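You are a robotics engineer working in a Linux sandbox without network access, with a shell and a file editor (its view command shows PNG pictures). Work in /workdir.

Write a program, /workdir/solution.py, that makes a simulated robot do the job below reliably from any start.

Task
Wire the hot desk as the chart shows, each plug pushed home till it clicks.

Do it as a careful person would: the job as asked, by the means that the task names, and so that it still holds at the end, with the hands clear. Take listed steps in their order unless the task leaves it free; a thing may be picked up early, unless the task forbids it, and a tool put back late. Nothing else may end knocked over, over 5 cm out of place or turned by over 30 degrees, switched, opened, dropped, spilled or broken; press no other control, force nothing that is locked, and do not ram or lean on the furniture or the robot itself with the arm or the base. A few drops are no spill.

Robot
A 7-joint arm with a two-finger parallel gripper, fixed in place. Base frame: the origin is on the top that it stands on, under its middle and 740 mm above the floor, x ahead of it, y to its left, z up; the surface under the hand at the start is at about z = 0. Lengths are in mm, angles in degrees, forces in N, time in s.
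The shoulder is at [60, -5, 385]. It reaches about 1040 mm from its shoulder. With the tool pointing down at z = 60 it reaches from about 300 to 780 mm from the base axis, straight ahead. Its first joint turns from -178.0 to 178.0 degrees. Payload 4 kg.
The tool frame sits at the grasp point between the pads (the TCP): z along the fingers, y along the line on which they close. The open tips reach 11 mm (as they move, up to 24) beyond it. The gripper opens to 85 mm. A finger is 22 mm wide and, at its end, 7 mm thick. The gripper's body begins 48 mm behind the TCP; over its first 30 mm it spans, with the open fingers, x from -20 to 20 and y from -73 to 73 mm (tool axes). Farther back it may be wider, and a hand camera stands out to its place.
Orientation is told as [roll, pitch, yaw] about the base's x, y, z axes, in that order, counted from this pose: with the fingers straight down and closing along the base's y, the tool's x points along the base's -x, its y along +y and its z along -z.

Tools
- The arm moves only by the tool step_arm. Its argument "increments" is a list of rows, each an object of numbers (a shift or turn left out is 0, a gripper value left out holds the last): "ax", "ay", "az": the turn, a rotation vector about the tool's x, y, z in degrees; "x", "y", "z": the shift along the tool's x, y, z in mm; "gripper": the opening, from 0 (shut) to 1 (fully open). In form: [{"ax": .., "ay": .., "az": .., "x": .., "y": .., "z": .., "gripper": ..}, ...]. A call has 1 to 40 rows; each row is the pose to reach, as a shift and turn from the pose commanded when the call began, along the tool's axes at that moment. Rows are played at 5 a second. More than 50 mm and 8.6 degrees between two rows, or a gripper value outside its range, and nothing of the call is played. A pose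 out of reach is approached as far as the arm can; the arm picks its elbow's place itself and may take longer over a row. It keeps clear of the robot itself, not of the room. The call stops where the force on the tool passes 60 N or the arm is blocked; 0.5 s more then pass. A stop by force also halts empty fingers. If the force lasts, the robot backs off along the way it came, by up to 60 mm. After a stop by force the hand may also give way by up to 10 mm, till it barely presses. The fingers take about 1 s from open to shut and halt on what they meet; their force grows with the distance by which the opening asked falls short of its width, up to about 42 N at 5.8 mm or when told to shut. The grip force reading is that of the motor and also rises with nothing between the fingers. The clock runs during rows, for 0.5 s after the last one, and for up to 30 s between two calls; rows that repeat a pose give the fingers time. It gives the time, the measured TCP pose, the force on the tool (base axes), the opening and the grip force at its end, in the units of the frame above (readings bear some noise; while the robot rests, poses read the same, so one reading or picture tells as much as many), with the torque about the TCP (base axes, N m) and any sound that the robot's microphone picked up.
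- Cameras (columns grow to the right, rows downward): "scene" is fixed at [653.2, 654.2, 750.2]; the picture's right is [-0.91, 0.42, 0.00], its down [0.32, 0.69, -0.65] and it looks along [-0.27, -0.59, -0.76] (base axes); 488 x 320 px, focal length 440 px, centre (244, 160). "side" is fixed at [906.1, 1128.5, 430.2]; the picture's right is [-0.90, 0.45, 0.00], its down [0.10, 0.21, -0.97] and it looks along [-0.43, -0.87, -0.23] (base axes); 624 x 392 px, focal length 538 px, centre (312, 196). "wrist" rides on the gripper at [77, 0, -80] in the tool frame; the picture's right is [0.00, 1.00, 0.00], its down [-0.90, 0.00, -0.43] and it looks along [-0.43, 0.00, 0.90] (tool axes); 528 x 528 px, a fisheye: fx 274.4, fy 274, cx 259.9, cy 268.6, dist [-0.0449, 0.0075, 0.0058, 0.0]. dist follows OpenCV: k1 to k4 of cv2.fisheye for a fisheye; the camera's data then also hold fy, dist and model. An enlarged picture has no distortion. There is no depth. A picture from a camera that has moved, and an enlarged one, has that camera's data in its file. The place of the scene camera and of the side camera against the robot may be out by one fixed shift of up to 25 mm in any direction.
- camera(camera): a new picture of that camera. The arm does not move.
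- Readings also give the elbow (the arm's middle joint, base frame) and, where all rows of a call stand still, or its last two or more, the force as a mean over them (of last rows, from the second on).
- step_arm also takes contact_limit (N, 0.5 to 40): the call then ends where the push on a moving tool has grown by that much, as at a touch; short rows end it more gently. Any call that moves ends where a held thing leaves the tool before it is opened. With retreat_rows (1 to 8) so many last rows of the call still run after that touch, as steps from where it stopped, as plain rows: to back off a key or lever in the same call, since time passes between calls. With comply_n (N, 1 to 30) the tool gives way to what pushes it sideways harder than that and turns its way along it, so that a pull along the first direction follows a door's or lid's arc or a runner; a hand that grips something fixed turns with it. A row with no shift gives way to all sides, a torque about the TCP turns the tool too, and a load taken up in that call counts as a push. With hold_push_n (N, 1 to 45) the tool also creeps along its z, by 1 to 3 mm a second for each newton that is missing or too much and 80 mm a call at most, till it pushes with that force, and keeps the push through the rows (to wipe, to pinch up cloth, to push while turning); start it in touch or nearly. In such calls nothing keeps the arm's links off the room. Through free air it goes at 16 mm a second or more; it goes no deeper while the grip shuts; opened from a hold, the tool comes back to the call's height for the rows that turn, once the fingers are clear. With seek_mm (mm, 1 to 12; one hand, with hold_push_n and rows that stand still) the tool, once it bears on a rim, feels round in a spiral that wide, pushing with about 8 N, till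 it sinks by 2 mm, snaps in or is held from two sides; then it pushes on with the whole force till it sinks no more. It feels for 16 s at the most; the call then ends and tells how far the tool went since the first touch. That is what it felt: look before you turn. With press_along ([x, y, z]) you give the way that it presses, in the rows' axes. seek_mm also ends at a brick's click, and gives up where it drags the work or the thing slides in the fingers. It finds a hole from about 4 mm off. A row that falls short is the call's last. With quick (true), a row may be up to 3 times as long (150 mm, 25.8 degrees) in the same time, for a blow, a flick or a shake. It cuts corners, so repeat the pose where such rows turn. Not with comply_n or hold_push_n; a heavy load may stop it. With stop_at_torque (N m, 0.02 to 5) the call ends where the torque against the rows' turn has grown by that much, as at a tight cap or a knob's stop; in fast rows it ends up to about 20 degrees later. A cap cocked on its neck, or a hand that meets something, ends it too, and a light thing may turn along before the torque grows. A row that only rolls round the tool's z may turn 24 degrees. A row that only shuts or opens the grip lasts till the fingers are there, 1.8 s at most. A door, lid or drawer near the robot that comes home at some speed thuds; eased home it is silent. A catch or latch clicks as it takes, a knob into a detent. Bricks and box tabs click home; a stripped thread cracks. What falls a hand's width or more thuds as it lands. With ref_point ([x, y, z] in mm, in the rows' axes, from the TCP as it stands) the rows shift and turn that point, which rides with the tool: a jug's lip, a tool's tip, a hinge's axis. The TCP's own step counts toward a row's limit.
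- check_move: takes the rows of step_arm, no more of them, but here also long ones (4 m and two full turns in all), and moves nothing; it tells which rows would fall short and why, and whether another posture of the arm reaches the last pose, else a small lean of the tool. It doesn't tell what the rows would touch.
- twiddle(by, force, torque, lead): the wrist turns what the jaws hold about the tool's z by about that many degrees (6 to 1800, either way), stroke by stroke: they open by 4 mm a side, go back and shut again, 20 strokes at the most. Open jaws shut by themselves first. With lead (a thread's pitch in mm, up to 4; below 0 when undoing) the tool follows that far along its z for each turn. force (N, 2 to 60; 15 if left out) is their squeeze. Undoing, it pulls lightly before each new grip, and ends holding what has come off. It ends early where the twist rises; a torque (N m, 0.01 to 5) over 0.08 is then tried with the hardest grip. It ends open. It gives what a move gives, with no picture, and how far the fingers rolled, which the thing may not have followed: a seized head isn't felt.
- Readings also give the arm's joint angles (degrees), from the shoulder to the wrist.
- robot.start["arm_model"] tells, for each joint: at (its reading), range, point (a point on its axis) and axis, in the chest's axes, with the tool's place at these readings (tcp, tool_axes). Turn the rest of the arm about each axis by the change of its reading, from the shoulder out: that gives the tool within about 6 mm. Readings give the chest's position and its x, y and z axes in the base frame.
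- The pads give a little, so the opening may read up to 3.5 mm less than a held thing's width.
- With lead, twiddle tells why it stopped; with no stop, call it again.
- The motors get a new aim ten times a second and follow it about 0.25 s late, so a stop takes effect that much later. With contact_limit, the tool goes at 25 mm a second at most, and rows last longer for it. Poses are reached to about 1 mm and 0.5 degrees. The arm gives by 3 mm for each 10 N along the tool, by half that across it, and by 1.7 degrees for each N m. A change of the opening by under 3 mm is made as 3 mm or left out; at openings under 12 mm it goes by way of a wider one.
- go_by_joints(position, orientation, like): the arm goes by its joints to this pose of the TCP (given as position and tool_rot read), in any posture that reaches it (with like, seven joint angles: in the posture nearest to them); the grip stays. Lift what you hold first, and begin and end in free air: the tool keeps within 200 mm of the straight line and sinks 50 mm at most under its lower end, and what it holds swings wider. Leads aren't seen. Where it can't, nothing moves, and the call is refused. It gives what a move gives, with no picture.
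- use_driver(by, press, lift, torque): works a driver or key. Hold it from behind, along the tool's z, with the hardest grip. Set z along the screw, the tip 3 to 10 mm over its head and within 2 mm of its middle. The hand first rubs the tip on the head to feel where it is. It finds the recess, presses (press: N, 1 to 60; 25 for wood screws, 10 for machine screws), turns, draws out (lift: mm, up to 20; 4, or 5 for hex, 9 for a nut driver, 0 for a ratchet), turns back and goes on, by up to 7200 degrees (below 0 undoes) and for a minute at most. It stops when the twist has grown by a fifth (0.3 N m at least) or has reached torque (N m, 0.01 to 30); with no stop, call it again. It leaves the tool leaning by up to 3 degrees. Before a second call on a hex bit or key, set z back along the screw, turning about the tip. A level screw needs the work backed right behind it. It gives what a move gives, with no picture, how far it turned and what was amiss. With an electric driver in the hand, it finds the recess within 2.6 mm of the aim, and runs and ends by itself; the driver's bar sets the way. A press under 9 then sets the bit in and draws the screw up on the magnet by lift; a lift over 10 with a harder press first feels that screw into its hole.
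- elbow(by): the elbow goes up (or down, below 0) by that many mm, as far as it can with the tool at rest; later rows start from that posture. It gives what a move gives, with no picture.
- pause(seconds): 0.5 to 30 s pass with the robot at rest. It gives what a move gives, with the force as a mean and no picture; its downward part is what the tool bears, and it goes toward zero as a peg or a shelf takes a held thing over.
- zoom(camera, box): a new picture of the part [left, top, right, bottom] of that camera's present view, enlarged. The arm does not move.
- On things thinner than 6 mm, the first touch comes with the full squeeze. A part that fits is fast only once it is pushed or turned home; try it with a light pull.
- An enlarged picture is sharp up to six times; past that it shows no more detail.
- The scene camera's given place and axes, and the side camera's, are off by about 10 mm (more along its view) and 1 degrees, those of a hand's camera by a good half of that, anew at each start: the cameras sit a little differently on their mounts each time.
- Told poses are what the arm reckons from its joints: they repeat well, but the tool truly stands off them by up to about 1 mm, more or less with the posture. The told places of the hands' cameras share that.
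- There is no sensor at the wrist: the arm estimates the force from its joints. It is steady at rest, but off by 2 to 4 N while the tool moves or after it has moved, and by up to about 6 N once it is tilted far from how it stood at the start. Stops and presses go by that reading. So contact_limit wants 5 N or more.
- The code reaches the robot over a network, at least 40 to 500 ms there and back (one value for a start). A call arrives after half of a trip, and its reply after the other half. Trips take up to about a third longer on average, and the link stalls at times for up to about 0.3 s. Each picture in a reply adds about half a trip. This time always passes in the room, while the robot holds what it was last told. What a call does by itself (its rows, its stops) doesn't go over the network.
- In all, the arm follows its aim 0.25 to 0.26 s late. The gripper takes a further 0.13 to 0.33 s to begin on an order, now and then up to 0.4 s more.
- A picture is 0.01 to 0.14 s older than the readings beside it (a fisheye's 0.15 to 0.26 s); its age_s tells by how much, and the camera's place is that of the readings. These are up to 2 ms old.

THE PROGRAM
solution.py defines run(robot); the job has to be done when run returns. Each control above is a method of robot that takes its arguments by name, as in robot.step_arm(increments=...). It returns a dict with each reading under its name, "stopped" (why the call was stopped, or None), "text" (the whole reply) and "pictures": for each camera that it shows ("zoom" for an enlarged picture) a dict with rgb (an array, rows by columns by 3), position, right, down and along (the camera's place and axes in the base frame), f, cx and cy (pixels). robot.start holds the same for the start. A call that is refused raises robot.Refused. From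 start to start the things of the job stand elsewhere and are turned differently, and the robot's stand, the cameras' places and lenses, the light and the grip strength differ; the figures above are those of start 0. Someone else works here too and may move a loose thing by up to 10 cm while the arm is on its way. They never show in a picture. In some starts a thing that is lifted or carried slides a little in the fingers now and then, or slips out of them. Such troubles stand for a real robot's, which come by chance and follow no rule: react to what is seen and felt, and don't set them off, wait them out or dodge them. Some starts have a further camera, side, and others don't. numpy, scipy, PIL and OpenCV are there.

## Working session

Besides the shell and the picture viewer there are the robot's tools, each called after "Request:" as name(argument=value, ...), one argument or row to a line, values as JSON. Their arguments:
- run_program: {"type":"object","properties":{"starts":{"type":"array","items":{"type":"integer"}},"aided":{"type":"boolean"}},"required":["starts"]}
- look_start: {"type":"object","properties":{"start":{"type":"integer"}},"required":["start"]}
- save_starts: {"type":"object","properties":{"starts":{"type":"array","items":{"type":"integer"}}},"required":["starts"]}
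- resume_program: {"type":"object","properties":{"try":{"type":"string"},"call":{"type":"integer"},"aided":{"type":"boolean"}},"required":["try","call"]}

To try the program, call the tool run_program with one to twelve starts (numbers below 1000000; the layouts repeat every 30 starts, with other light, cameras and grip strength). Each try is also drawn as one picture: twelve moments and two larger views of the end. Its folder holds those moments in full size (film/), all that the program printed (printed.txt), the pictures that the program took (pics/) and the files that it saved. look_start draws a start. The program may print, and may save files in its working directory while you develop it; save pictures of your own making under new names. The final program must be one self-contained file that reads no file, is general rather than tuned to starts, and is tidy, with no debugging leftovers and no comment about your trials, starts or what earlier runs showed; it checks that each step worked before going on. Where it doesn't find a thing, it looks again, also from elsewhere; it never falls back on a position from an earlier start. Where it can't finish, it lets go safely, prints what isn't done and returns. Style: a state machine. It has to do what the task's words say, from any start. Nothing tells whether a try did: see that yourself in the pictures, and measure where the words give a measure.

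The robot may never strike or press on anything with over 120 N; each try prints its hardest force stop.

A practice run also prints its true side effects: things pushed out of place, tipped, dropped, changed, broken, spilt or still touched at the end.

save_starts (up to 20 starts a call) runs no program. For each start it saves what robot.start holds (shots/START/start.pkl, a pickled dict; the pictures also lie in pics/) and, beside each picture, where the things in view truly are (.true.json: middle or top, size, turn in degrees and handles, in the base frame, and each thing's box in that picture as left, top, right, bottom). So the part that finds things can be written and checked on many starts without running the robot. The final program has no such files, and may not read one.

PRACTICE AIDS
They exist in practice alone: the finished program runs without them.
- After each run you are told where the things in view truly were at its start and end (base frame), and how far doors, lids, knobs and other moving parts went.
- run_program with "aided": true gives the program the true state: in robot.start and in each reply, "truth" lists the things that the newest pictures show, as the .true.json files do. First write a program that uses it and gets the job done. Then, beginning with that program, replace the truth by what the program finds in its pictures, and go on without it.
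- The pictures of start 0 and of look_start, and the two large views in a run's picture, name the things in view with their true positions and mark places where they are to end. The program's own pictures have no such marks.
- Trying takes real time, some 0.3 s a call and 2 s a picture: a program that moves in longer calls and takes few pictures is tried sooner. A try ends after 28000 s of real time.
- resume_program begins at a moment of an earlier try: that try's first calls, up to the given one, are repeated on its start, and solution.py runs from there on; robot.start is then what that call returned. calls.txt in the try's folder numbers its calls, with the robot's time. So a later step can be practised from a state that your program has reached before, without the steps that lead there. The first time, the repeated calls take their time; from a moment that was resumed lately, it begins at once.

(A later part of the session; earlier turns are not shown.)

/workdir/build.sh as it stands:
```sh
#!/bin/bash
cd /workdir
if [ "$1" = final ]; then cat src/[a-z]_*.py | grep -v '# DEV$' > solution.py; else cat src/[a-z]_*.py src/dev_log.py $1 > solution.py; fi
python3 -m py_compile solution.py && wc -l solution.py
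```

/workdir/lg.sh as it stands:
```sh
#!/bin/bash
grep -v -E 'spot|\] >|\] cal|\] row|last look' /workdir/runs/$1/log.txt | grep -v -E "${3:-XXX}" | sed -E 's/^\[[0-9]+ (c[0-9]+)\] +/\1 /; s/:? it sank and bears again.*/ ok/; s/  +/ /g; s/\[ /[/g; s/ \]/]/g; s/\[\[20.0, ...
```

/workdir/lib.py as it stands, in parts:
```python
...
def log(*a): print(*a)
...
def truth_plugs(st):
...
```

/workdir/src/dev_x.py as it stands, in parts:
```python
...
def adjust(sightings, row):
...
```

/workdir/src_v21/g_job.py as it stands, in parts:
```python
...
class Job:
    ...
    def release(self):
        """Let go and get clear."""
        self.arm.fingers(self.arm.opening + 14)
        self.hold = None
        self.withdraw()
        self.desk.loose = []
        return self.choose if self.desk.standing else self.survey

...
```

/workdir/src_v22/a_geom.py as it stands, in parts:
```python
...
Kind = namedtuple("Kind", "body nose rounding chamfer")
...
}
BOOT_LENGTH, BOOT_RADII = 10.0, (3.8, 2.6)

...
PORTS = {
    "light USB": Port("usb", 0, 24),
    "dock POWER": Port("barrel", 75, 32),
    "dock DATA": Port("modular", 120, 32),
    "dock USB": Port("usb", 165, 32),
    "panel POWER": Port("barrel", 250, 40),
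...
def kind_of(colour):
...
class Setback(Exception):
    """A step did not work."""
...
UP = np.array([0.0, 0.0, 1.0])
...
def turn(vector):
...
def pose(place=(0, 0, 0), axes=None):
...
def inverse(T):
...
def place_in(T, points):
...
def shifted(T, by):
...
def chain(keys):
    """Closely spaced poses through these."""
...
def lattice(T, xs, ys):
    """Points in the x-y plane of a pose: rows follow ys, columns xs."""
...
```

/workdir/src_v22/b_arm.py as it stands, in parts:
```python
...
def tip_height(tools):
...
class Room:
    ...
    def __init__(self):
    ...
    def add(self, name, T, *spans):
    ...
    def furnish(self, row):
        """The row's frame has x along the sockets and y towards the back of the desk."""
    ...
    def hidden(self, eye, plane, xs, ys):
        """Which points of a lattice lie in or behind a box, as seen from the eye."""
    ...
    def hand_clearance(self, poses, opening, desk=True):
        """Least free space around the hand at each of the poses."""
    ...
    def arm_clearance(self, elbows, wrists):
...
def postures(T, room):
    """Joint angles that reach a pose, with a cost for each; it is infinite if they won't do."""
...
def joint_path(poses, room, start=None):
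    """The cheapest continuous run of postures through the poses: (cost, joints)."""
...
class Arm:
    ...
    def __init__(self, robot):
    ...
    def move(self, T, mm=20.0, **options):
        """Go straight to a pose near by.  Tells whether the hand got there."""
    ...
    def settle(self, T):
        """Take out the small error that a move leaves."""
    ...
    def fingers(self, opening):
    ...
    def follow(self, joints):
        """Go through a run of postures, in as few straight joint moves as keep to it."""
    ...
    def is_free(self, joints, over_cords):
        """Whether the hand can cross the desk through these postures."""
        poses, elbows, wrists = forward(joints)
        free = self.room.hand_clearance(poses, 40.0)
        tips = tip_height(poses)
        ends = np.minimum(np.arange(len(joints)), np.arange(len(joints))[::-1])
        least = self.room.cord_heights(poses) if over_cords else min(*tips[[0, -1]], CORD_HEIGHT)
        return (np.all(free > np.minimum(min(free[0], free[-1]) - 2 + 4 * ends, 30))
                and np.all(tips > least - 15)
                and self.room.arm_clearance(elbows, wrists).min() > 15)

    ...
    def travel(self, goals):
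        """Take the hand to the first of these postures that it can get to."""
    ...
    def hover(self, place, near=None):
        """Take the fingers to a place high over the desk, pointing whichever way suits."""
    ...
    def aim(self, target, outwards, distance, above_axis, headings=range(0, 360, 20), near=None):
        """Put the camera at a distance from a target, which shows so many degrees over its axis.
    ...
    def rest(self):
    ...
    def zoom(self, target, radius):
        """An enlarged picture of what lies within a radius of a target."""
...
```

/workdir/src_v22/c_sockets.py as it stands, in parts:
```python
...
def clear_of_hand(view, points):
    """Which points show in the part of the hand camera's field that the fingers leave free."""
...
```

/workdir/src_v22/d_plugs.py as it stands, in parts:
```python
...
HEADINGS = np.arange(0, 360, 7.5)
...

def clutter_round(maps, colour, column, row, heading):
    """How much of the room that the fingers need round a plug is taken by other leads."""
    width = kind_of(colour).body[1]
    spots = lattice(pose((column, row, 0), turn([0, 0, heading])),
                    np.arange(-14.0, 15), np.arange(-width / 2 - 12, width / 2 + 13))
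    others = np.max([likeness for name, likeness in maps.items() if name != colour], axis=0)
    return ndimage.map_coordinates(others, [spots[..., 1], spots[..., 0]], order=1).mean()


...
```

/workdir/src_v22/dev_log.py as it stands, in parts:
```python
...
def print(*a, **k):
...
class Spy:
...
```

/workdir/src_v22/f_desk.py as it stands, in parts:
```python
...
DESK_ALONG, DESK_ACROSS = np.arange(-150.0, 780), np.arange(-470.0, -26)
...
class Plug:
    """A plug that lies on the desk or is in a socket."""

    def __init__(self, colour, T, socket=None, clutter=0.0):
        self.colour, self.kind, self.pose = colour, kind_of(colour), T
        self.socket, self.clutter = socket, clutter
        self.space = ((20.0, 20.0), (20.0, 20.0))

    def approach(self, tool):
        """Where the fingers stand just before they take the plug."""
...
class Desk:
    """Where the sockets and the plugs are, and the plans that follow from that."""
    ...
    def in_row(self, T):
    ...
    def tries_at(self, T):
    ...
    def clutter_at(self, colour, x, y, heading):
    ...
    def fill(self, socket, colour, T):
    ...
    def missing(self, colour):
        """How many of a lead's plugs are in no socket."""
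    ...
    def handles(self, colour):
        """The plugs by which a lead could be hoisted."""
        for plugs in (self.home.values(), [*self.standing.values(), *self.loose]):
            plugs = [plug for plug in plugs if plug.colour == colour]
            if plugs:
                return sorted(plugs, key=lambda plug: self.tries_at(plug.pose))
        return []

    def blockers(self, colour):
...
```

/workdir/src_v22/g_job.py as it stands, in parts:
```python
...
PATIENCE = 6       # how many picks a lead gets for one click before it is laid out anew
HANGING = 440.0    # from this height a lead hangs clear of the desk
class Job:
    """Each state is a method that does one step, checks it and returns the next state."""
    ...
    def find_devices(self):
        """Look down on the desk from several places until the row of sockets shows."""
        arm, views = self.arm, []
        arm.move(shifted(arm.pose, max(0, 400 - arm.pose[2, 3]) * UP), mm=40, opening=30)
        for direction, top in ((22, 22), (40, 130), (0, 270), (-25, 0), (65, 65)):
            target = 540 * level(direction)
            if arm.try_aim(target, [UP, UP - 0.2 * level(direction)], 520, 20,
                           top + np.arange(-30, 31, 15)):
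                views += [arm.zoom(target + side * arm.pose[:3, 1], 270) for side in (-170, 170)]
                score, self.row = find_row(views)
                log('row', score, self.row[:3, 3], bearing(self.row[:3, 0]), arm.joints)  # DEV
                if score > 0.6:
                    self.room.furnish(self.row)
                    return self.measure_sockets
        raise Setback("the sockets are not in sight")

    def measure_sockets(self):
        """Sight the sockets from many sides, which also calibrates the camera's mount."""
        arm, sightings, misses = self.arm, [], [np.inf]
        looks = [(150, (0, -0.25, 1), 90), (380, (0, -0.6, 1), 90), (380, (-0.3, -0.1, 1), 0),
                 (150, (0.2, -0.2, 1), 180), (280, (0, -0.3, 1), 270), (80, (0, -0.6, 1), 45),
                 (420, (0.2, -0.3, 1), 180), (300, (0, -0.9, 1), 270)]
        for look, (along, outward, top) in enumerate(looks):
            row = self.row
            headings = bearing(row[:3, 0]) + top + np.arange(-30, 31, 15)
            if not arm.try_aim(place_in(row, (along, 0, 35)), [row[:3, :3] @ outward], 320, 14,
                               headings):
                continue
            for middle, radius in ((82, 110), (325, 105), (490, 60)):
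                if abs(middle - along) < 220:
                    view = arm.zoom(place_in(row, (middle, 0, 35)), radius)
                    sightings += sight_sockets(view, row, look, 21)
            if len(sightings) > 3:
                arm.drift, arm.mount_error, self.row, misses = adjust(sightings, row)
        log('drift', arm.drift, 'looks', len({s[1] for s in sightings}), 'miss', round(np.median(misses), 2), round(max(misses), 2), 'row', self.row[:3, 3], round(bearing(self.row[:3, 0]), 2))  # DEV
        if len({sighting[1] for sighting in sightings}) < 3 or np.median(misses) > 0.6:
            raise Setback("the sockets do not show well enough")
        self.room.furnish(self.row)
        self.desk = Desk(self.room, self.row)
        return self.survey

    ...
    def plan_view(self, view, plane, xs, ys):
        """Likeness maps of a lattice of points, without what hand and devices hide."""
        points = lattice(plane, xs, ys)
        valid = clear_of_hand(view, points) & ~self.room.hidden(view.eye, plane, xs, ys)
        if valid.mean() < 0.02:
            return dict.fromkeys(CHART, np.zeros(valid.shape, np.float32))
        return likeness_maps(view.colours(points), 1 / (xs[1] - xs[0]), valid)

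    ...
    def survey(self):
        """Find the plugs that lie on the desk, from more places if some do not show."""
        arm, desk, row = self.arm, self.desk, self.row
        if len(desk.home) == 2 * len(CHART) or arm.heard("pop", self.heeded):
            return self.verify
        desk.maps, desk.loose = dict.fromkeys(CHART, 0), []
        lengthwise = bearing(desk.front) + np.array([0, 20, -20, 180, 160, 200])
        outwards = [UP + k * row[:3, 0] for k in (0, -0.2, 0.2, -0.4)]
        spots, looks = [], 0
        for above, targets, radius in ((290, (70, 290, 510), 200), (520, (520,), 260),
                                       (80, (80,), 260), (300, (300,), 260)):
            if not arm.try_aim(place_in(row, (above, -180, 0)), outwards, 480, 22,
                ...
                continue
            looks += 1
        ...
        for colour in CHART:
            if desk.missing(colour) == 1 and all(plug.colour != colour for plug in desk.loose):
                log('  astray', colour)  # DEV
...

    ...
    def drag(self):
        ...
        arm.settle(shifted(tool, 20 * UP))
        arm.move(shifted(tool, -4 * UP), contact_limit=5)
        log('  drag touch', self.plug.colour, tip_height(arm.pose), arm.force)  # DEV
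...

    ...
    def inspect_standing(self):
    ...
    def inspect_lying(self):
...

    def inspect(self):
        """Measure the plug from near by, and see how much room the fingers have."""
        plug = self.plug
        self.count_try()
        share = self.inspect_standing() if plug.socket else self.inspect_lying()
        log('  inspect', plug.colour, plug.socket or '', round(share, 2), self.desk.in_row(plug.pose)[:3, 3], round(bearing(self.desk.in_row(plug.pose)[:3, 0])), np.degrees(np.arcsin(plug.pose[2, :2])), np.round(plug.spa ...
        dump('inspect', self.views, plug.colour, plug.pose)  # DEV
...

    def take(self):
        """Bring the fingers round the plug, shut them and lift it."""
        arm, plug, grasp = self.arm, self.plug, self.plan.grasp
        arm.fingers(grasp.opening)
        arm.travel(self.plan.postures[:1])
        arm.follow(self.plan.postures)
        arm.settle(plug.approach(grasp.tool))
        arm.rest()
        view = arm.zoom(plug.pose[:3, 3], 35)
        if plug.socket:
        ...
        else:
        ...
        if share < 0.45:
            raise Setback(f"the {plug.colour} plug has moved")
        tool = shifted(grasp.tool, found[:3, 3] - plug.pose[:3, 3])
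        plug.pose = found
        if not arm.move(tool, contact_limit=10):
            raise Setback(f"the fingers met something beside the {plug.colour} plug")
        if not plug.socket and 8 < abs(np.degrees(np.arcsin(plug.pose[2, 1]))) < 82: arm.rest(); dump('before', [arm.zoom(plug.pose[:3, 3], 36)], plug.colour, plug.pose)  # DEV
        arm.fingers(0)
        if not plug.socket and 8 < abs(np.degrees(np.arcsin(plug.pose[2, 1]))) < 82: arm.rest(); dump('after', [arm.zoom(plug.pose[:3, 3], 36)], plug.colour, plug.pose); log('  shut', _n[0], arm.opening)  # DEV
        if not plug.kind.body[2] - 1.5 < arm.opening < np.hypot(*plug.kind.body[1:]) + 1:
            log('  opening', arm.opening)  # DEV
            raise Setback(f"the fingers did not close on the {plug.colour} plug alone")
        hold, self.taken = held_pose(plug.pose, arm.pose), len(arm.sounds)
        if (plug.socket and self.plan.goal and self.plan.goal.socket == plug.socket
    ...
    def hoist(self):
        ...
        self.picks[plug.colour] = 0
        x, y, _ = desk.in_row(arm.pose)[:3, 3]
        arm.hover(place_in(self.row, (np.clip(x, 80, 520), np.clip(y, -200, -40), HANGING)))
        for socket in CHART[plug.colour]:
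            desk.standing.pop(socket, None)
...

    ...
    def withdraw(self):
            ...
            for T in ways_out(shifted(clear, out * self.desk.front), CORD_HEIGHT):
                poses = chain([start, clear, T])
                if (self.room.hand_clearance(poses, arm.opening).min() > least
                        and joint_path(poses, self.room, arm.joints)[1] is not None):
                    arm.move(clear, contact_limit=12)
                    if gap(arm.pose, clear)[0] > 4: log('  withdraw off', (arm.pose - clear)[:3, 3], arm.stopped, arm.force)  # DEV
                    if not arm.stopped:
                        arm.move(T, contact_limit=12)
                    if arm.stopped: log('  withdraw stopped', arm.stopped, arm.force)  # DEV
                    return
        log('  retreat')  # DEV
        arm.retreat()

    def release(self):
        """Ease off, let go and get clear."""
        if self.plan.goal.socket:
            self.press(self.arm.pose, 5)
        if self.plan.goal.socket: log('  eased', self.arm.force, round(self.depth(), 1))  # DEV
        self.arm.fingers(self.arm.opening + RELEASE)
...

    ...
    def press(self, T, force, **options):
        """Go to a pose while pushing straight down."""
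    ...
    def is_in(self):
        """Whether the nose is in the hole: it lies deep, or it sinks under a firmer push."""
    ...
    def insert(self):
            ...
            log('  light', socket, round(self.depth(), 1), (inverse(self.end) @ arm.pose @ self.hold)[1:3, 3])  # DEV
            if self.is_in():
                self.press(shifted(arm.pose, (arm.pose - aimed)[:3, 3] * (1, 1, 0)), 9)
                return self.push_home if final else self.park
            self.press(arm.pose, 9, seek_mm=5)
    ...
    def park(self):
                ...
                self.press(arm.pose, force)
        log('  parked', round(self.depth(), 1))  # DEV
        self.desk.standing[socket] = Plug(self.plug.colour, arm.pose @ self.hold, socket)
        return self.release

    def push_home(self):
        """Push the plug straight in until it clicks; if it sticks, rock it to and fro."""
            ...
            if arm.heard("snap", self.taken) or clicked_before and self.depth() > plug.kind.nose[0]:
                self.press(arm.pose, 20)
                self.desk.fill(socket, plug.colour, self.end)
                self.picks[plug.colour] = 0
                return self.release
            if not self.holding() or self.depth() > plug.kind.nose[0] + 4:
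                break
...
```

```bash
cd /workdir && grep -h -E 'withdraw|retreat' runs/02[34]_start*/log.txt | cut -c1-150 | head -30; echo; grep -h -E 'heard' runs/02[34]_start*/log.txt | cut -c1-150;  ./lg.sh 024_start123 170 'seen|spot|> ' | sed -n 60,125p
```

```text
[55 c360]   withdraw off [-6.82  4.37 -8.12] None [ 0.  -0.2  0. ]
[94 c635]   withdraw off [-0.29  0.75 -5.86] None [-0.4 -4.3 -5. ]
[179 c1164]   withdraw off [-0.34  0.41 -4.15] None [-0.2 -2.9 -4.6]
[187 c1208]   withdraw off [-1.81  1.1  -5.22] None [ 1.2 -0.9 -1.6]
[226 c1416]   withdraw off [-0.65 -1.44 -3.89] None [ 1.1 -0.7 -2.4]
[252 c1576]   withdraw off [-1.1   4.18 -4.04] None [ 1.1  0.3 -2.4]
[14 c136]   withdraw off [ 0.28  0.34 -5.86] None [ 0.4 -0.7 -2.1]
[30 c223]   withdraw off [-1.24  0.77 -4.45] None [ 0.   0.8 -3.2]
[52 c382]   withdraw off [-1.   -5.03 -2.1 ] None [ 0.3 -0.9  0.3]
[49 c327]   withdraw off [-4.  -2.4 -3.4] None [ 5.2 -0.6 -0.7]
[85 c527]   withdraw off [-0.14  0.2  -4.24] None [ 1.7 -2.2 -2.1]
[119 c704]   withdraw off [-1.68 -0.5  -5.06] None [ 4.8 -0.4 -1.1]
[243 c1387]   withdraw off [-1.58 -6.5  -4.26] None [ 1.1 -1.1 -2.1]
[16 c144]   withdraw off [-0.53  0.11 -4.23] None [ 0.4 -1.2  0. ]
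[40 c275]   withdraw off [ 0.33  0.08 -4.11] None [ 1.4  1.9 -2.7]
[55 c392]   withdraw off [ 0.55  0.79 -4.46] None [ 1.3 -0.2 -1. ]
[36 c227]   withdraw off [-0.21  0.77 -4.94] None [ 0.7  1.3 -1.7]
[16 c143]   withdraw off [-0.25  0.13 -4.24] None [ 1.3 -1.1 -0.8]
[23 c196]   withdraw off [ 0.13  0.86 -4.19] None [-2.3 -0.1 -1.4]
[15 c146]   withdraw off [-5.33  0.7  -6.76] None [-1.8 -0.6 -1.4]

[13 c120]    heard thud step_arm
[138 c1000]    heard pop step_arm
[138 c1012]    heard thud step_arm
[49 c326]    heard pop step_arm
[106 c602]    heard pop step_arm
[151 c932]    heard pop step_arm
[36 c226]    heard pop step_arm
[43 c273]    heard pop step_arm
c407 stopped step_arm stopped in row 2: the force on the tool passed its limit at 60 N (the readings are from after the stop); the c [2.5, 3.0, 5.4]
c407 drag touch yellow 19.5 [2.5 3 5.4]
c408 dragged 8.1 [0.6 0.1 -0.5]
c427 no plan direct_plan yellow [318 -68.] -8
c438 inspect yellow 0.9 [317.4 -69.5 8.4] -14 [-0.1 69.9] [[20.0, 5.5], [20.0, 20.0]]
c438 plan (None, False) [-0.1 -0.1 -0.9]
c458 shut 30 13.3
c461 hold 13.3 0.7 -1.5 0 
c499 inspect yellow 0.9 [329.8 -132.2 11.2] -84 [16.7 61.4] [[2.5, 2.5], [20.0, 2.5]]
c499 plan (None, False) [-0.1 -0.3 -0.9]
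c513 shut 35 14.1
c516 hold 13.7 0.5 0.1 0 
c547 inspect yellow 0.9 [307.7 -158.1 11.1] -83 [-11.3 72.8] [[2.5, 2.5], [20.0, 20.0]]
c547 plan ('panel PHONE', True) [-0.0 -0.7 -0.7]
c569 shut 40 13.3
c572 hold 13.3 0.7 -0.2 0 
c586 hold 13.3 0.7 -0.1 0 
c588 light panel PHONE 8.3 [0.5 -0.1]
c592 eased [-0.5 0.0 6.1] 13.7
c593 eased, open [0.7 0.4 -0.8] 13.8
c613 no plan direct_plan black [714 -164.] 135
c613 no plan direct_plan black [770 -220.] -45
c622 inspect blue 0.9 [534.5 -174.4 6.4] 3 [-0.2 0.3] 
c622 plan ('panel DATA', True) [0.8 0.0 -0.5]
c637 hold 14.8 0.7 0.3 0 
c647 hold 14.8 0.7 0.4 0 
c649 light panel DATA 7.7 [0.2 -0.6]
c652 push panel DATA 22 0 13.2 ['snap'] [-0.0 -0.5]
c654 eased [-1.1 0.4 6.4] 13.1
c655 eased, open [0.1 0.4 0.4] 13.1
c682 inspect blue 0.9 [129.4 -186.4 6.5] -108 [-0.9 0.0] 
c682 plan ('dock DATA', True) [-0.2 -0.7 -0.6]
c695 hold 15.2 0.7 -0.2 0 
c703 hold 14.8 0.5 -0.5 0 
c705 light dock DATA 0.4 [-0.3 -0.6]
c706 firm 1.4
c707 seek 5.8 [0.1 -8.7] 
c709 push dock DATA 22 0 11.1 [] [0.0 -12.1]
c710 push dock DATA 25 0 11.1 [] [-0.0 -12.2]
c711 push dock DATA 25 3 11.7 [] [0.0 -12.8]
c712 push dock DATA 25 -3 11.1 [] [0.0 -11.4]
c713 push dock DATA 25 6 13.5 [] [-0.1 -12.]
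c714 push dock DATA 25 -6 12.5 [] [-0.1 -8.7]
c715 push dock DATA 31 0 15.7 [] [-0.0 -7.5]
c716 push dock DATA 31 3 16.2 [] [-0.2 -7.7]
c717 push dock DATA 31 -3 15.2 [] [-0.0 -6.8]
!! c717 push_home: the blue plug does not click into dock DATA
c758 inspect blue 0.9 [51.7 -113.5 7.0] -132 [-3.6 0.5] 
c758 plan ('dock DATA', True) [-0.4 -0.5 -0.7]
c774 hold 14.8 0.7 0.0 0 
c783 hold 14.8 0.7 0.5 0 
c785 light dock DATA 4.6 [-0.0 -1.9]
c788 push dock DATA 22 0 7.7 [] [-0.2 -1.5]
c789 push dock DATA 25 0 8.0 [] [-0.2 -1.6]
c790 push dock DATA 25 3 8.5 [] [-0.4 -2.3]
c791 push dock DATA 25 -3 13.6 ['snap'] [-0.6 -0.6]
c793 eased [-4.7 2.6 6.0] 13.5
c794 eased, open [-0.5 1.4 -0.0] 13.4
c813 no plan direct_plan black [770 -220.] -45
c823 inspect white 0.9 [120.0 -254.3 4.9] -177 [-0.1 1.0] 
c823 plan ('light USB', True) [-0.7 -0.0 -0.6]
c841 hold 16.0 0.6 0.2 0 
c853 hold 16.0 0.8 0.1 0 
c855 light light USB 3.2 [-0.2 -1.3]
c858 push light USB 22 0 10.1 ['snap'] [-0.4 -1.3]
c860 eased [-3.3 -2.4 6.9] 10.0
```

```bash
cd /workdir && ./lg.sh 024_start123 170 'seen|spot' | sed -n 1,110p; for r in runs/02[34]_start*; do grep -B9 'heard pop' $r/log.txt | grep -v '> ' | cut -c1-130; done
```

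```text
c47 drift [0.6 0.6 0.3] looks 7 miss 0.0 0.2 row [706.8 233.9 0.1] -134.8
c53 no plan direct_plan yellow [586 -66.] 8
c67 inspect yellow 0.9 [587.0 -67.1 6.4] 10 [-0.5 0.3] 
c67 plan (None, False) [0.6 0.2 -0.7]
c83 hold 15.6 0.6 0.0 0 
c106 inspect yellow 0.9 [562.2 -110.3 6.5] -9 [-0.3 1.0] 
c106 plan ('panel PHONE', False) [0.8 -0.1 -0.5]
c118 hold 14.8 0.7 -0.0 0 
c129 hold 15.2 0.6 -0.0 0 
c131 light panel PHONE 7.9 [0.0 -0.3]
c132 parked 8.0
c133 eased [0.3 0.9 5.3] 7.9
c134 eased, open [1.8 0.3 -0.1] 8.0
c140 inspect yellow panel PHONE 1.0 [350.3 -0.3 58.4] 109 [-88.6 -0.4] 
c140 plan ('phone LINE', True) [0.4 0.0 -0.8]
c155 hold 12.9 0.7 0.2 0 
c160 hold 12.9 0.7 0.2 0 
c162 light phone LINE 8.6 [0.1 0.4]
c166 eased [-0.9 0.9 6.0] 13.7
c167 eased, open [-0.1 0.1 -1.7] 13.7
c186 inspect yellow 0.9 [265.1 -99.5 7.3] -147 [-0.0 89.9] 
c186 plan ('panel PHONE', True) [-0.5 -0.3 -0.7]
c198 hold 12.9 0.7 0.5 0 
c212 hold 12.9 0.7 -0.3 0 
c214 light panel PHONE 1.0 [0.7 -0.4]
c215 firm 1.0
c216 seek 6.9 [-2.2 0.0] ok
c218 push panel PHONE 22 0 7.4 [] [-2.1 -0.1]
c219 push panel PHONE 25 0 7.7 [] [-2.1 -0.3]
c220 push panel PHONE 25 3 9.3 [] [-3.1 -0.0]
c221 push panel PHONE 25 -3 9.6 [] [-2.0 -0.1]
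c222 push panel PHONE 25 6 10.9 [] [-2.7 -0.1]
c223 push panel PHONE 25 -6 15.5 ['snap'] [-0.0 0.1]
c225 eased [3.6 0.0 9.9] 8.2
c226 heard pop step_arm
c226 eased, open [1.5 1.0 -1.5] 6.4
c227 withdraw off [-0.2 0.7 -4.9] None [0.7 1.3 -1.7]
!! c235 The yellow plug has come loose from panel PHONE.
c256 astray yellow
c263 inspect yellow phone LINE 1.0 [502.9 -0.3 42.5] 139 [-88.9 -0.8] 
c263 plan HOIST [0.4 0.0 -0.8]
c273 heard pop step_arm
c316 inspect yellow 0.9 [212.0 -144.2 7.0] 89 [-3.3 -0.7] 
c316 plan ('panel PHONE', False) [0.0 0.7 -0.6]
c331 hold 14.8 0.7 0.2 0 
c342 hold 15.2 0.7 -0.0 0 
c344 light panel PHONE 6.8 [-0.1 -0.5]
c345 parked 8.0
c346 eased [0.5 0.6 5.1] 8.0
c347 eased, open [0.8 0.7 1.5] 8.9
c356 inspect yellow panel PHONE 1.0 [350.4 -0.0 58.3] 162 [-89.2 -0.7] 
c356 plan ('phone LINE', True) [0.4 0.0 -0.8]
c371 hold 12.9 0.7 -0.2 0 
c376 hold 12.9 0.7 -0.2 0 
c378 light phone LINE 8.4 [0.0 0.3]
c382 eased [0.4 1.2 6.5] 13.8
c383 eased, open [1.2 0.5 -2.7] 13.8
c402 no plan direct_plan yellow [320 -48.] -22
c402 no plan detour_plan yellow [320 -48.] -22
c407 stopped step_arm stopped in row 2: the force on the tool passed its limit at 60 N (the readings are from after the stop); the c [2.5, 3.0, 5.4]
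c407 drag touch yellow 19.5 [2.5 3 5.4]
c408 dragged 8.1 [0.6 0.1 -0.5]
c427 no plan direct_plan yellow [318 -68.] -8
c438 inspect yellow 0.9 [317.4 -69.5 8.4] -14 [-0.1 69.9] [[20.0, 5.5], [20.0, 20.0]]
c438 plan (None, False) [-0.1 -0.1 -0.9]
c458 shut 30 13.3
c461 hold 13.3 0.7 -1.5 0 
c499 inspect yellow 0.9 [329.8 -132.2 11.2] -84 [16.7 61.4] [[2.5, 2.5], [20.0, 2.5]]
c499 plan (None, False) [-0.1 -0.3 -0.9]
c513 shut 35 14.1
c516 hold 13.7 0.5 0.1 0 
c547 inspect yellow 0.9 [307.7 -158.1 11.1] -83 [-11.3 72.8] [[2.5, 2.5], [20.0, 20.0]]
c547 plan ('panel PHONE', True) [-0.0 -0.7 -0.7]
c569 shut 40 13.3
c572 hold 13.3 0.7 -0.2 0 
c586 hold 13.3 0.7 -0.1 0 
c588 light panel PHONE 8.3 [0.5 -0.1]
c592 eased [-0.5 0.0 6.1] 13.7
c593 eased, open [0.7 0.4 -0.8] 13.8
c613 no plan direct_plan black [714 -164.] 135
c613 no plan direct_plan black [770 -220.] -45
c622 inspect blue 0.9 [534.5 -174.4 6.4] 3 [-0.2 0.3] 
c622 plan ('panel DATA', True) [0.8 0.0 -0.5]
c637 hold 14.8 0.7 0.3 0 
c647 hold 14.8 0.7 0.4 0 
c649 light panel DATA 7.7 [0.2 -0.6]
c652 push panel DATA 22 0 13.2 ['snap'] [-0.0 -0.5]
c654 eased [-1.1 0.4 6.4] 13.1
c655 eased, open [0.1 0.4 0.4] 13.1
c682 inspect blue 0.9 [129.4 -186.4 6.5] -108 [-0.9 0.0] 
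c682 plan ('dock DATA', True) [-0.2 -0.7 -0.6]
c695 hold 15.2 0.7 -0.2 0 
c703 hold 14.8 0.5 -0.5 0 
c705 light dock DATA 0.4 [-0.3 -0.6]
c706 firm 1.4
c707 seek 5.8 [0.1 -8.7] 
c709 push dock DATA 22 0 11.1 [] [0.0 -12.1]
c710 push dock DATA 25 0 11.1 [] [-0.0 -12.2]
c711 push dock DATA 25 3 11.7 [] [0.0 -12.8]
c712 push dock DATA 25 -3 11.1 [] [0.0 -11.4]
c713 push dock DATA 25 6 13.5 [] [-0.1 -12.]
c714 push dock DATA 25 -6 12.5 [] [-0.1 -8.7]
c715 push dock DATA 31 0 15.7 [] [-0.0 -7.5]
c716 push dock DATA 31 3 16.2 [] [-0.2 -7.7]
c717 push dock DATA 31 -3 15.2 [] [-0.0 -6.8]
!! c717 push_home: the blue plug does not click into dock DATA
c758 inspect blue 0.9 [51.7 -113.5 7.0] -132 [-3.6 0.5] 
c758 plan ('dock DATA', True) [-0.4 -0.5 -0.7]
c774 hold 14.8 0.7 0.0 0 
c783 hold 14.8 0.7 0.5 0 
[136 c983]   spot blue [ 496. -290.] -30 0.07
[136 c983]   spot blue [ 128. -134.] 158 0.09
[136 c983]   astray white
[137 c987]   inspect white dock USB 0.97 [165.39  -0.23  44.68] 120 [-89.33  -0.33] [[20.0, 20.0], [20.0, 20.0]]
[138 c987]   plan HOIST [-0.01  0.51 -0.86]
[138 c997]   last look 0.94 [-0.17  0.23  0.22] [ 0.23 -0.01  0.35]
[138 c1000]    heard pop step_arm
[43 c309]   last look 0.93 [0.33 0.12 0.  ] [-0.18 -0.    0.34]
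[43 c315]   shut 22 15.2
[44 c318]   hold 15.2 0.38 -1.3 0 
!! c318 take: the yellow plug has shifted far in the fingers
!! c324 carry: the arm was held up on its way (None)
[49 c326]    heard pop step_arm
--
[104 c581]   spot white [ -16. -118.] 165 0.01
[104 c581]   spot white [ 374. -214.] -8 0.04
[104 c581]   astray yellow
[106 c587]   inspect yellow phone LINE 1.0 [501.12   0.49  42.57] 33 [-89.87   0.11] [[20.0, 20.0], [20.0, 20.0]]
[106 c587]   plan HOIST [ 0.5   0.   -0.87]
[106 c599]   last look 0.97 [-0.08  0.29 -0.45] [0.01 0.04 0.05]
[106 c602]    heard pop step_arm
--
[149 c910]   spot white [ -22. -118.] 165 0.0
[149 c910]   spot white [ 372. -214.] -8 0.03
[149 c910]   spot yellow [ 324. -142.] -128 0.02
[150 c917]   inspect yellow phone LINE 1.0 [500.58   0.4   42.93] 11 [-87.79  -2.17] [[20.0, 20.0], [20.0, 20.0]]
[150 c917]   plan HOIST [ 0.53  0.02 -0.85]
[151 c929]   last look 0.97 [ 0.46 -0.42  0.67] [ 0.   -0.16 -0.12]
[151 c932]    heard pop step_arm
[36 c218]   push panel PHONE 22 0 7.4 [] [-2.12 -0.1 ]
[36 c219]   push panel PHONE 25 0 7.7 [] [-2.16 -0.35]
[36 c220]   push panel PHONE 25 3 9.3 [] [-3.12 -0.07]
[36 c221]   push panel PHONE 25 -3 9.6 [] [-2.09 -0.12]
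[36 c222]   push panel PHONE 25 6 10.9 [] [-2.77 -0.18]
[36 c223]   push panel PHONE 25 -6 15.5 ['snap'] [-0.01  0.16]
[36 c225]   eased [3.64 0.08 9.96] 8.2
[36 c226]    heard pop step_arm
--
[40 c256]   spot black [148. -38.] 180 0.01
[40 c256]   spot white [ 116. -254.] 180 0.06
[40 c256]   astray yellow
[42 c263]   inspect yellow phone LINE 1.0 [502.92  -0.32  42.54] 139 [-88.91  -0.81] [[20.0, 20.0], [20.0, 20.0]]
[43 c263]   plan HOIST [ 0.49  0.02 -0.87]
[43 c270]   last look 0.97 [ 0.23 -0.14  0.04] [-0.48 -0.6  -0.16]
[43 c273]    heard pop step_arm
```

```bash
cd /workdir && python3 - <<'E'
import re
def sub(f,a,b,n=1):
    s=open(f).read(); assert s.count(a)>=1,(f,a); assert n!=1 or s.count(a)==1,(f,a,s.count(a)); open(f,'w').write(s.replace(a,b))
A,B,D,F,G=('src/'+x for x in ('a_geom.py','b_arm.py','d_plugs.py','f_desk.py','g_job.py'))
sub(A,'''BOOT_LENGTH, BOOT_RADII''','''CORD = Kind((26.0, 5.0, 5.0), (1.0, 4.0, 4.0), 2.0, 0.5)   # a stretch of cord, taken like a plug
BOOT_LENGTH, BOOT_RADII''')
sub(B,'''        ends = np.minimum(np.arange(len(joints)), np.arange(len(joints))[::-1])
''','''        arm_free = self.room.arm_clearance(elbows, wrists)
        ends = np.minimum(np.arange(len(joints)), np.arange(len(joints))[::-1])
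''')
sub(B,'''                and np.all(tips > least - 15)
                and self.room.arm_clearance(elbows, wrists).min() > 15)''','''                and np.all(tips > least - 15) and arm_free.min() > min(arm_free[0] - 3, 15))''')
sub(D,'''def clutter_round(''','''def spot_cord(likeness):
    """Straight stretches of cord in a 1 mm likeness map: (score, column, row, heading)."""
    x, y = np.meshgrid(np.arange(-20, 21), np.arange(-20, 21))
    headings, scores = HEADINGS[:len(HEADINGS) // 2], []
    for c, s, _ in map(level, headings):
        along, across = np.abs(c * x + s * y), np.abs(c * y - s * x)
        core, flanks = (along < 15) & (across < 1.6), (along < 15) & (np.abs(across - 9) < 4)
        scores.append(cv2.filter2D(likeness, -1, core / core.sum() - 2 * flanks / flanks.sum()))
    best = np.max(scores, axis=0)
    peaks = np.argwhere((best == ndimage.maximum_filter(best, 21)) & (best > 0.5))
    return [(best[y, x], x, y, headings[np.argmax([score[y, x] for score in scores])])
            for y, x in peaks]


def clutter_round(''')
sub(F,'''    def __init__(self, colour, T, socket=None, clutter=0.0):
        self.colour, self.kind, self.pose = colour, kind_of(colour), T''','''    def __init__(self, colour, T, socket=None, clutter=0.0, kind=None):
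        self.colour, self.kind, self.pose = colour, kind or kind_of(colour), T''')
sub(F,'''        """The plugs by which a lead could be hoisted."""
        for plugs in (self.home.values(), [*self.standing.values(), *self.loose]):
            plugs = [plug for plug in plugs if plug.colour == colour]
            if plugs:
                return sorted(plugs, key=lambda plug: self.tries_at(plug.pose))
        return []
''','''        """The plugs by which a lead could be hoisted; its cord will do if no socket holds it."""
        plugs = [plug for plug in self.home.values() if plug.colour == colour]
        plugs = plugs or [plug for plug in [*self.standing.values(), *self.loose]
                          if plug.colour == colour]
        if self.missing(colour) == 2:
            plugs += self.cord_stretches(colour)[:6]
        return sorted(plugs, key=lambda plug: self.tries_at(plug.pose) + 2 * (plug.kind is CORD))

    def cord_stretches(self, colour):
        """Stretches of a lead's cord that lie on the desk; those most in the open come first."""
        stretches = []
        for score, column, row, heading in spot_cord(self.maps[colour]):
            x, y = DESK_ALONG[column], DESK_ACROSS[row]
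            score += min(-y, 120) / 200 - 5 * self.clutter_at(colour, x, y, heading)
            T = self.row @ pose((x, y, CORD.body[2] / 2), turn([0, 0, heading]))
            stretches.append((score, Plug(colour, T, kind=CORD)))
        return [plug for _, plug in sorted(stretches, key=lambda stretch: -stretch[0])]
''')
sub(G,'''        arm, views = self.arm, []
''','''        arm, views, score = self.arm, [], 0
''')
sub(G,'''                if score > 0.6:
                    self.room.furnish(self.row)
                    return self.measure_sockets
        raise Setback("the sockets are not in sight")
''','''                if score > 0.8 and not self.setbacks:
                    break
        if score < 0.55:
            raise Setback("the sockets are not in sight")
        self.room.furnish(self.row)
        return self.measure_sockets
''')
sub(G,'''        arm, sightings, misses = self.arm, [], [np.inf]
''','''        arm, sightings = self.arm, []
''')
sub(G,'''                arm.drift, arm.mount_error, self.row, misses = adjust(sightings, row)
        log('drift', arm.drift, 'looks', len({s[1] for s in sightings}), 'miss',''','''                arm.drift, arm.mount_error, self.row, misses = adjust(sightings, row)
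                sightings = [s for s, miss in zip(sightings, misses) if miss < 1.5]
        log('drift', arm.drift, 'looks', len({s[1] for s in sightings}), 'n', len(sightings), len({s[0] for s in sightings}), 'miss',''')
sub(G,'''        if len({sighting[1] for sighting in sightings}) < 3 or np.median(misses) > 0.6:
''','''        if len({s[0] for s in sightings}) < len(PORTS) - 2 or len({s[1] for s in sightings}) < 4:
''')
sub(G,'''            if desk.missing(colour) == 1 and all(''','''            if desk.missing(colour) and all(''')
sub(G,'''    def inspect(self):
''','''    def inspect_cord(self):
        arm, plug = self.arm, self.plug
        arm.aim(plug.pose[:3, 3], [UP + k * plug.pose[:3, 0] for k in (0, 0.3, -0.3, 0.6, -0.6)],
                250, 10, near=self.plan.postures[0])
        plane, span = pose(plug.pose[:3, 3]), np.arange(-45.0, 46)
        maps = self.plan_view(arm.zoom(plane[:3, 3], 60), plane, span, span)
        score, x, y, heading = min(spot_cord(maps[plug.colour]), default=(0, 0, 0, 0),
                                   key=lambda spot: np.hypot(span[spot[1]], span[spot[2]]))
        plug.pose = plane @ pose((span[x], span[y], 0), turn([0, 0, heading]))
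        return score

    def inspect(self):
''')
sub(G,'''        share = self.inspect_standing() if plug.socket else self.inspect_lying()
''','''        share = (self.inspect_cord() if plug.kind is CORD else
                 self.inspect_standing() if plug.socket else self.inspect_lying())
''')
sub(G,'''    def take(self):
        """Bring the fingers round the plug, shut them and lift it."""
        arm, plug, grasp = self.arm, self.plug, self.plan.grasp
        arm.fingers(grasp.opening)
        arm.travel(self.plan.postures[:1])
        arm.follow(self.plan.postures)
        arm.settle(plug.approach(grasp.tool))
        arm.rest()
''','''    def last_look(self):
        """Where the plug is, as seen with the fingers just before it."""
        arm, plug = self.arm, self.plug
        arm.rest()
''')
sub(G,'''            raise Setback(f"the {plug.colour} plug has moved")
        tool =''','''            raise Setback(f"the {plug.colour} plug has moved")
        return found

    def take(self):
        """Bring the fingers round the plug, shut them and lift it."""
        arm, plug, grasp = self.arm, self.plug, self.plan.grasp
        arm.fingers(grasp.opening)
        arm.travel(self.plan.postures[:1])
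        arm.follow(self.plan.postures)
        arm.settle(plug.approach(grasp.tool))
        found = shifted(plug.pose, -UP) if plug.kind is CORD else self.last_look()
        tool =''')
sub(G,'''        if not plug.kind.body[2] - 1.5 < arm.opening <''','''        least = 1.5 if plug.kind is CORD else plug.kind.body[2] - 1.5
        if plug.kind is CORD: log('  cord opening', arm.opening, tip_height(arm.pose))  # DEV
        if not least < arm.opening <''')
sub(G,'''        x, y, _ = desk.in_row(arm.pose)[:3, 3]
        arm.hover(place_in(self.row, (np.clip(x, 80, 520), np.clip(y, -200, -40), HANGING)))
''','''        x, y, _ = desk.in_row(arm.pose)[:3, 3]
        arm.hover(place_in(self.row, (np.clip(x, 80, 520), np.clip(y, -200, -110), HANGING)))
''')
sub(G,'''        arm.move(shifted(tool, -4 * UP), contact_limit=5)''','''        arm.move(shifted(tool, -4 * UP), mm=1.5, contact_limit=5)''')
sub(G,'''                poses = chain([start, clear, T])
                if (self.room.hand_clearance(poses, arm.opening).min() > least
                        and joint_path(poses, self.room, arm.joints)[1] is not None):
''','''                poses = chain([start, clear, T])
                if self.room.hand_clearance(poses, arm.opening).min() <= least:
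                    continue
                joints = joint_path(poses, self.room, arm.joints)[1]
                if joints is not None:
''')
sub(G,'''                    if not arm.stopped:
                        arm.move(T, contact_limit=12)
                    if arm.stopped: log('  withdraw stopped', arm.stopped, arm.force)  # DEV
                    return
''','''                    if arm.stopped: log('  withdraw stopped', arm.stopped, arm.force)  # DEV
                    if not arm.stopped:
                        arm.follow(joints[len(chain([start, clear])):])
                    return
''')
sub(G,'''        """Ease off, let go and get clear."""
        if self.plan.goal.socket:
            self.press(self.arm.pose, 5)
''','''        """Let go and get clear."""
''')
sub(G,'''        log('  parked', round(self.depth(), 1))  # DEV
''','''        self.press(arm.pose, 5)
        log('  parked', round(self.depth(), 1))  # DEV
''')
sub(G,'''                self.press(arm.pose, 20)
                self.desk.fill(socket, plug.colour, self.end)
                self.picks[plug.colour] = 0
                return self.release
''','''                if self.stays_home():
                    self.desk.fill(socket, plug.colour, self.end)
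                    self.picks[plug.colour] = 0
                    return self.release
                log('  came out', self.depth(), arm.force)  # DEV
                self.taken = len(arm.sounds)
''')
sub(G,'''    def push_home(self):''','''    def stays_home(self):
        """Ease off the push step by step; tells whether the plug has stayed down."""
        depth, heard = self.depth(), len(self.arm.sounds)
        for force in (20, 12, 6):
            self.press(self.arm.pose, force)
        return self.depth() > depth - 4 and not self.arm.heard("pop", heard)

    def push_home(self):''')
sub(G,'''            if self.is_in():
                return self.push_home if final else self.park
            arm.move(shifted(arm.pose, 8 * UP)''','''            wandered = (arm.pose - aimed)[:3, 3] * (1, 1, 0)
            if np.linalg.norm(wandered) > 5:
                self.press(shifted(arm.pose, -wandered), 9)
                log('  back', round(self.depth(), 1), (inverse(self.end) @ arm.pose @ self.hold)[1:3, 3])  # DEV
            if self.is_in():
                return self.push_home if final else self.park
            arm.move(shifted(arm.pose, 8 * UP)''')
E
python3 - <<'E'
from lib import *
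m=[]
for st in range(30):
    try: m+= [(round(p.pose[0,3]),round(p.pose[1,3]),st) for p in truth_plugs(st)]
    except Exception as e: print(st,e)
print(sorted(m)[:16])
E
ls runs/024_start123/s*.pkl
```

```text
[(143, 7, 12), (145, -16, 6), (151, -93, 29), (162, 14, 16), (163, 80, 29), (165, -108, 22), (169, -30, 9), (171, 151, 18), (173, 91, 2), (175, 28, 3), (181, -133, 12), (187, 31, 10), (189, 78, 22), (193, 20, 29), (196, -80, 27), (200, -191, 16)]
runs/024_start123/s1016.pkl
runs/024_start123/s1046.pkl
runs/024_start123/s1079.pkl
runs/024_start123/s1104.pkl
runs/024_start123/s1131.pkl
runs/024_start123/s1153.pkl
runs/024_start123/s1180.pkl
runs/024_start123/s1198.pkl
runs/024_start123/s1229.pkl
runs/024_start123/s1245.pkl
runs/024_start123/s1261.pkl
runs/024_start123/s1277.pkl
runs/024_start123/s1293.pkl
runs/024_start123/s1309.pkl
runs/024_start123/s1325.pkl
runs/024_start123/s1341.pkl
runs/024_start123/s1357.pkl
runs/024_start123/s1373.pkl
runs/024_start123/s1389.pkl
runs/024_start123/s1405.pkl
runs/024_start123/s1421.pkl
runs/024_start123/s1437.pkl
runs/024_start123/s1453.pkl
runs/024_start123/s1469.pkl
runs/024_start123/s1485.pkl
runs/024_start123/s1501.pkl
runs/024_start123/s169.pkl
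runs/024_start123/s228.pkl
runs/024_start123/s239.pkl
runs/024_start123/s289.pkl
runs/024_start123/s385.pkl
runs/024_start123/s410.pkl
runs/024_start123/s469.pkl
runs/024_start123/s47.pkl
runs/024_start123/s523.pkl
runs/024_start123/s595.pkl
runs/024_start123/s657.pkl
runs/024_start123/s731.pkl
runs/024_start123/s796.pkl
runs/024_start123/s863.pkl
runs/024_start123/s90.pkl
runs/024_start123/s926.pkl
runs/024_start123/s957.pkl
runs/024_start123/s981.pkl
```

```bash
cd /workdir && python3 - <<'E'
def sub(f,a,b,n=1):
    s=open(f).read(); assert s.count(a)==1,(f,a,s.count(a)); open(f,'w').write(s.replace(a,b))
G='src/g_job.py'
sub(G,'''        """Likeness maps of a lattice of points, without what hand and devices hide."""
        points = lattice(plane, xs, ys)
        valid = clear_of_hand(view, points) & ~self.room.hidden(view.eye, plane, xs, ys)
''','''        """Likeness maps of a lattice of points before the stand, less what hand and devices hide."""
        points = lattice(plane, xs, ys)
        valid = clear_of_hand(view, points) & ~self.room.hidden(view.eye, plane, xs, ys)
        valid &= points[..., 0] > 100
''')
E
cat > src/dev_x.py <<'E'
_handles = Desk.handles
_forced = set()
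def handles(self, colour):
    if colour in _forced and self.missing(colour) == 2:
        r = self.cord_stretches(colour)[:6]
        log('  FORCED', colour, [self.in_row(p.pose)[:2, 3].round().tolist() for p in r])
        return r
    return _handles(self, colour)
Desk.handles = handles
_hoist = Job.hoist
def hoist(self):
    _forced.discard(self.plug.colour)
    return _hoist(self)
Job.hoist = hoist
def run(robot):
    job = Job(Spy(robot))
    for c in (('black', 'white') if robot.start['joint angles'][6] % 1 < 0.5 else ('black', 'blue')):
        _forced.add(c); job.picks[c] = PATIENCE
    job.run()
E
./build.sh src/dev_x.py
```

```text
2237 solution.py
```

Request:
run_program(
  starts=[122,121],
)

```text
start 122: the program ran to its end; ended at 1574 s after 855 calls; force stops 0; side effects: none; picture: runs/027_start122/film.png
truly, at the start (base frame, mm): blue lead middle [328.0, 220.0, 3.0]; blue plug middle [482.0, 352.0, 7.0], turned -50.0 degrees; blue plug middle [173.0, 91.0, 7.0], turned 134.0 degrees; white lead middle [310.0, 253.0, 4.0]; white plug middle [433.0, 409.0, 5.0], turned -47.0 degrees; white plug middle [242.0, 70.0, 5.0], turned 169.0 degrees; yellow lead middle [434.0, 162.0, 3.0]; yellow plug middle [586.0, 297.0, 7.0], turned -49.0 degrees; yellow plug middle [283.0, 28.0, 7.0], turned 132.0 degrees; black lead middle [384.0, 93.0, 3.0]; black plug middle [532.0, 229.0, 6.0], turned -50.0 degrees; black plug middle [244.0, -50.0, 6.0], turned 137.0 degrees; corner brush middle [641.0, 511.0, 11.0], turned 45.0 degrees; thumb nut middle [693.0, 459.0, 7.0], turned 45.0 degrees
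truly, at the end (base frame, mm): blue lead middle [499.0, 104.0, 129.0]; blue plug middle [587.0, 184.0, 44.0], turned 45.0 degrees; blue plug middle [460.0, 57.0, 51.0], turned 46.0 degrees; white lead middle [584.0, 221.0, 107.0]; white plug middle [554.0, 151.0, 46.0], turned -135.0 degrees; white plug middle [672.0, 269.0, 38.0], turned 45.0 degrees; yellow lead middle [414.0, -32.0, 96.0]; yellow plug middle [424.0, 21.0, 52.0], turned 45.0 degrees; yellow plug middle [317.0, -86.0, 42.0], turned 45.0 degrees; black lead middle [559.0, 141.0, 79.0]; black plug middle [495.0, 92.0, 53.0], turned -45.0 degrees; black plug middle [619.0, 216.0, 45.0], turned -44.0 degrees; wiring chart middle [612.0, -17.0, 140.0], turned -140.0 degrees
take: the fingers met something beside the yellow plug
take: the fingers met something beside the yellow plug
inspect: the black plug does not show clearly
inspect: the black plug does not show clearly
All plugs are home.

start 121: the program ran to its end; ended at 1821 s after 935 calls; force stops 0; side effects: none; picture: runs/027_start121/film.png
truly, at the start (base frame, mm): blue lead middle [496.0, 217.0, 3.0]; blue plug middle [297.0, 255.0, 7.0], turned 79.0 degrees; blue plug middle [694.0, 178.0, 7.0], turned -101.0 degrees; white lead middle [464.0, 267.0, 2.0]; white plug middle [267.0, 305.0, 5.0], turned 79.0 degrees; white plug middle [661.0, 228.0, 5.0], turned -101.0 degrees; yellow lead middle [718.0, 301.0, 3.0]; yellow plug middle [518.0, 265.0, 7.0], turned 99.0 degrees; yellow plug middle [916.0, 339.0, 7.0], turned -79.0 degrees; black lead middle [585.0, 313.0, 3.0]; black plug middle [384.0, 322.0, 6.0], turned 88.0 degrees; black plug middle [785.0, 301.0, 7.0], turned -95.0 degrees
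truly, at the end (base frame, mm): blue lead middle [532.0, 393.0, 112.0]; blue plug middle [405.0, 385.0, 44.0], turned 180.0 degrees; blue plug middle [585.0, 385.0, 52.0], turned 180.0 degrees; white lead middle [411.0, 380.0, 78.0]; white plug middle [450.0, 385.0, 46.0], turned 180.0 degrees; white plug middle [285.0, 385.0, 38.0], turned 180.0 degrees; yellow lead middle [719.0, 413.0, 80.0]; yellow plug middle [787.0, 385.0, 42.0], turned 180.0 degrees; yellow plug middle [635.0, 385.0, 52.0], turned 0.0 degrees; black lead middle [475.0, 393.0, 114.0]; black plug middle [535.0, 386.0, 54.0], turned 93.0 degrees; black plug middle [360.0, 385.0, 45.0], turned 0.0 degrees
take: the fingers did not close on the yellow plug alone
carry: no free way for the yellow plug
inspect: the yellow plug cannot be taken as it lies
The black plug has come loose from panel POWER.
All plugs are home.
```

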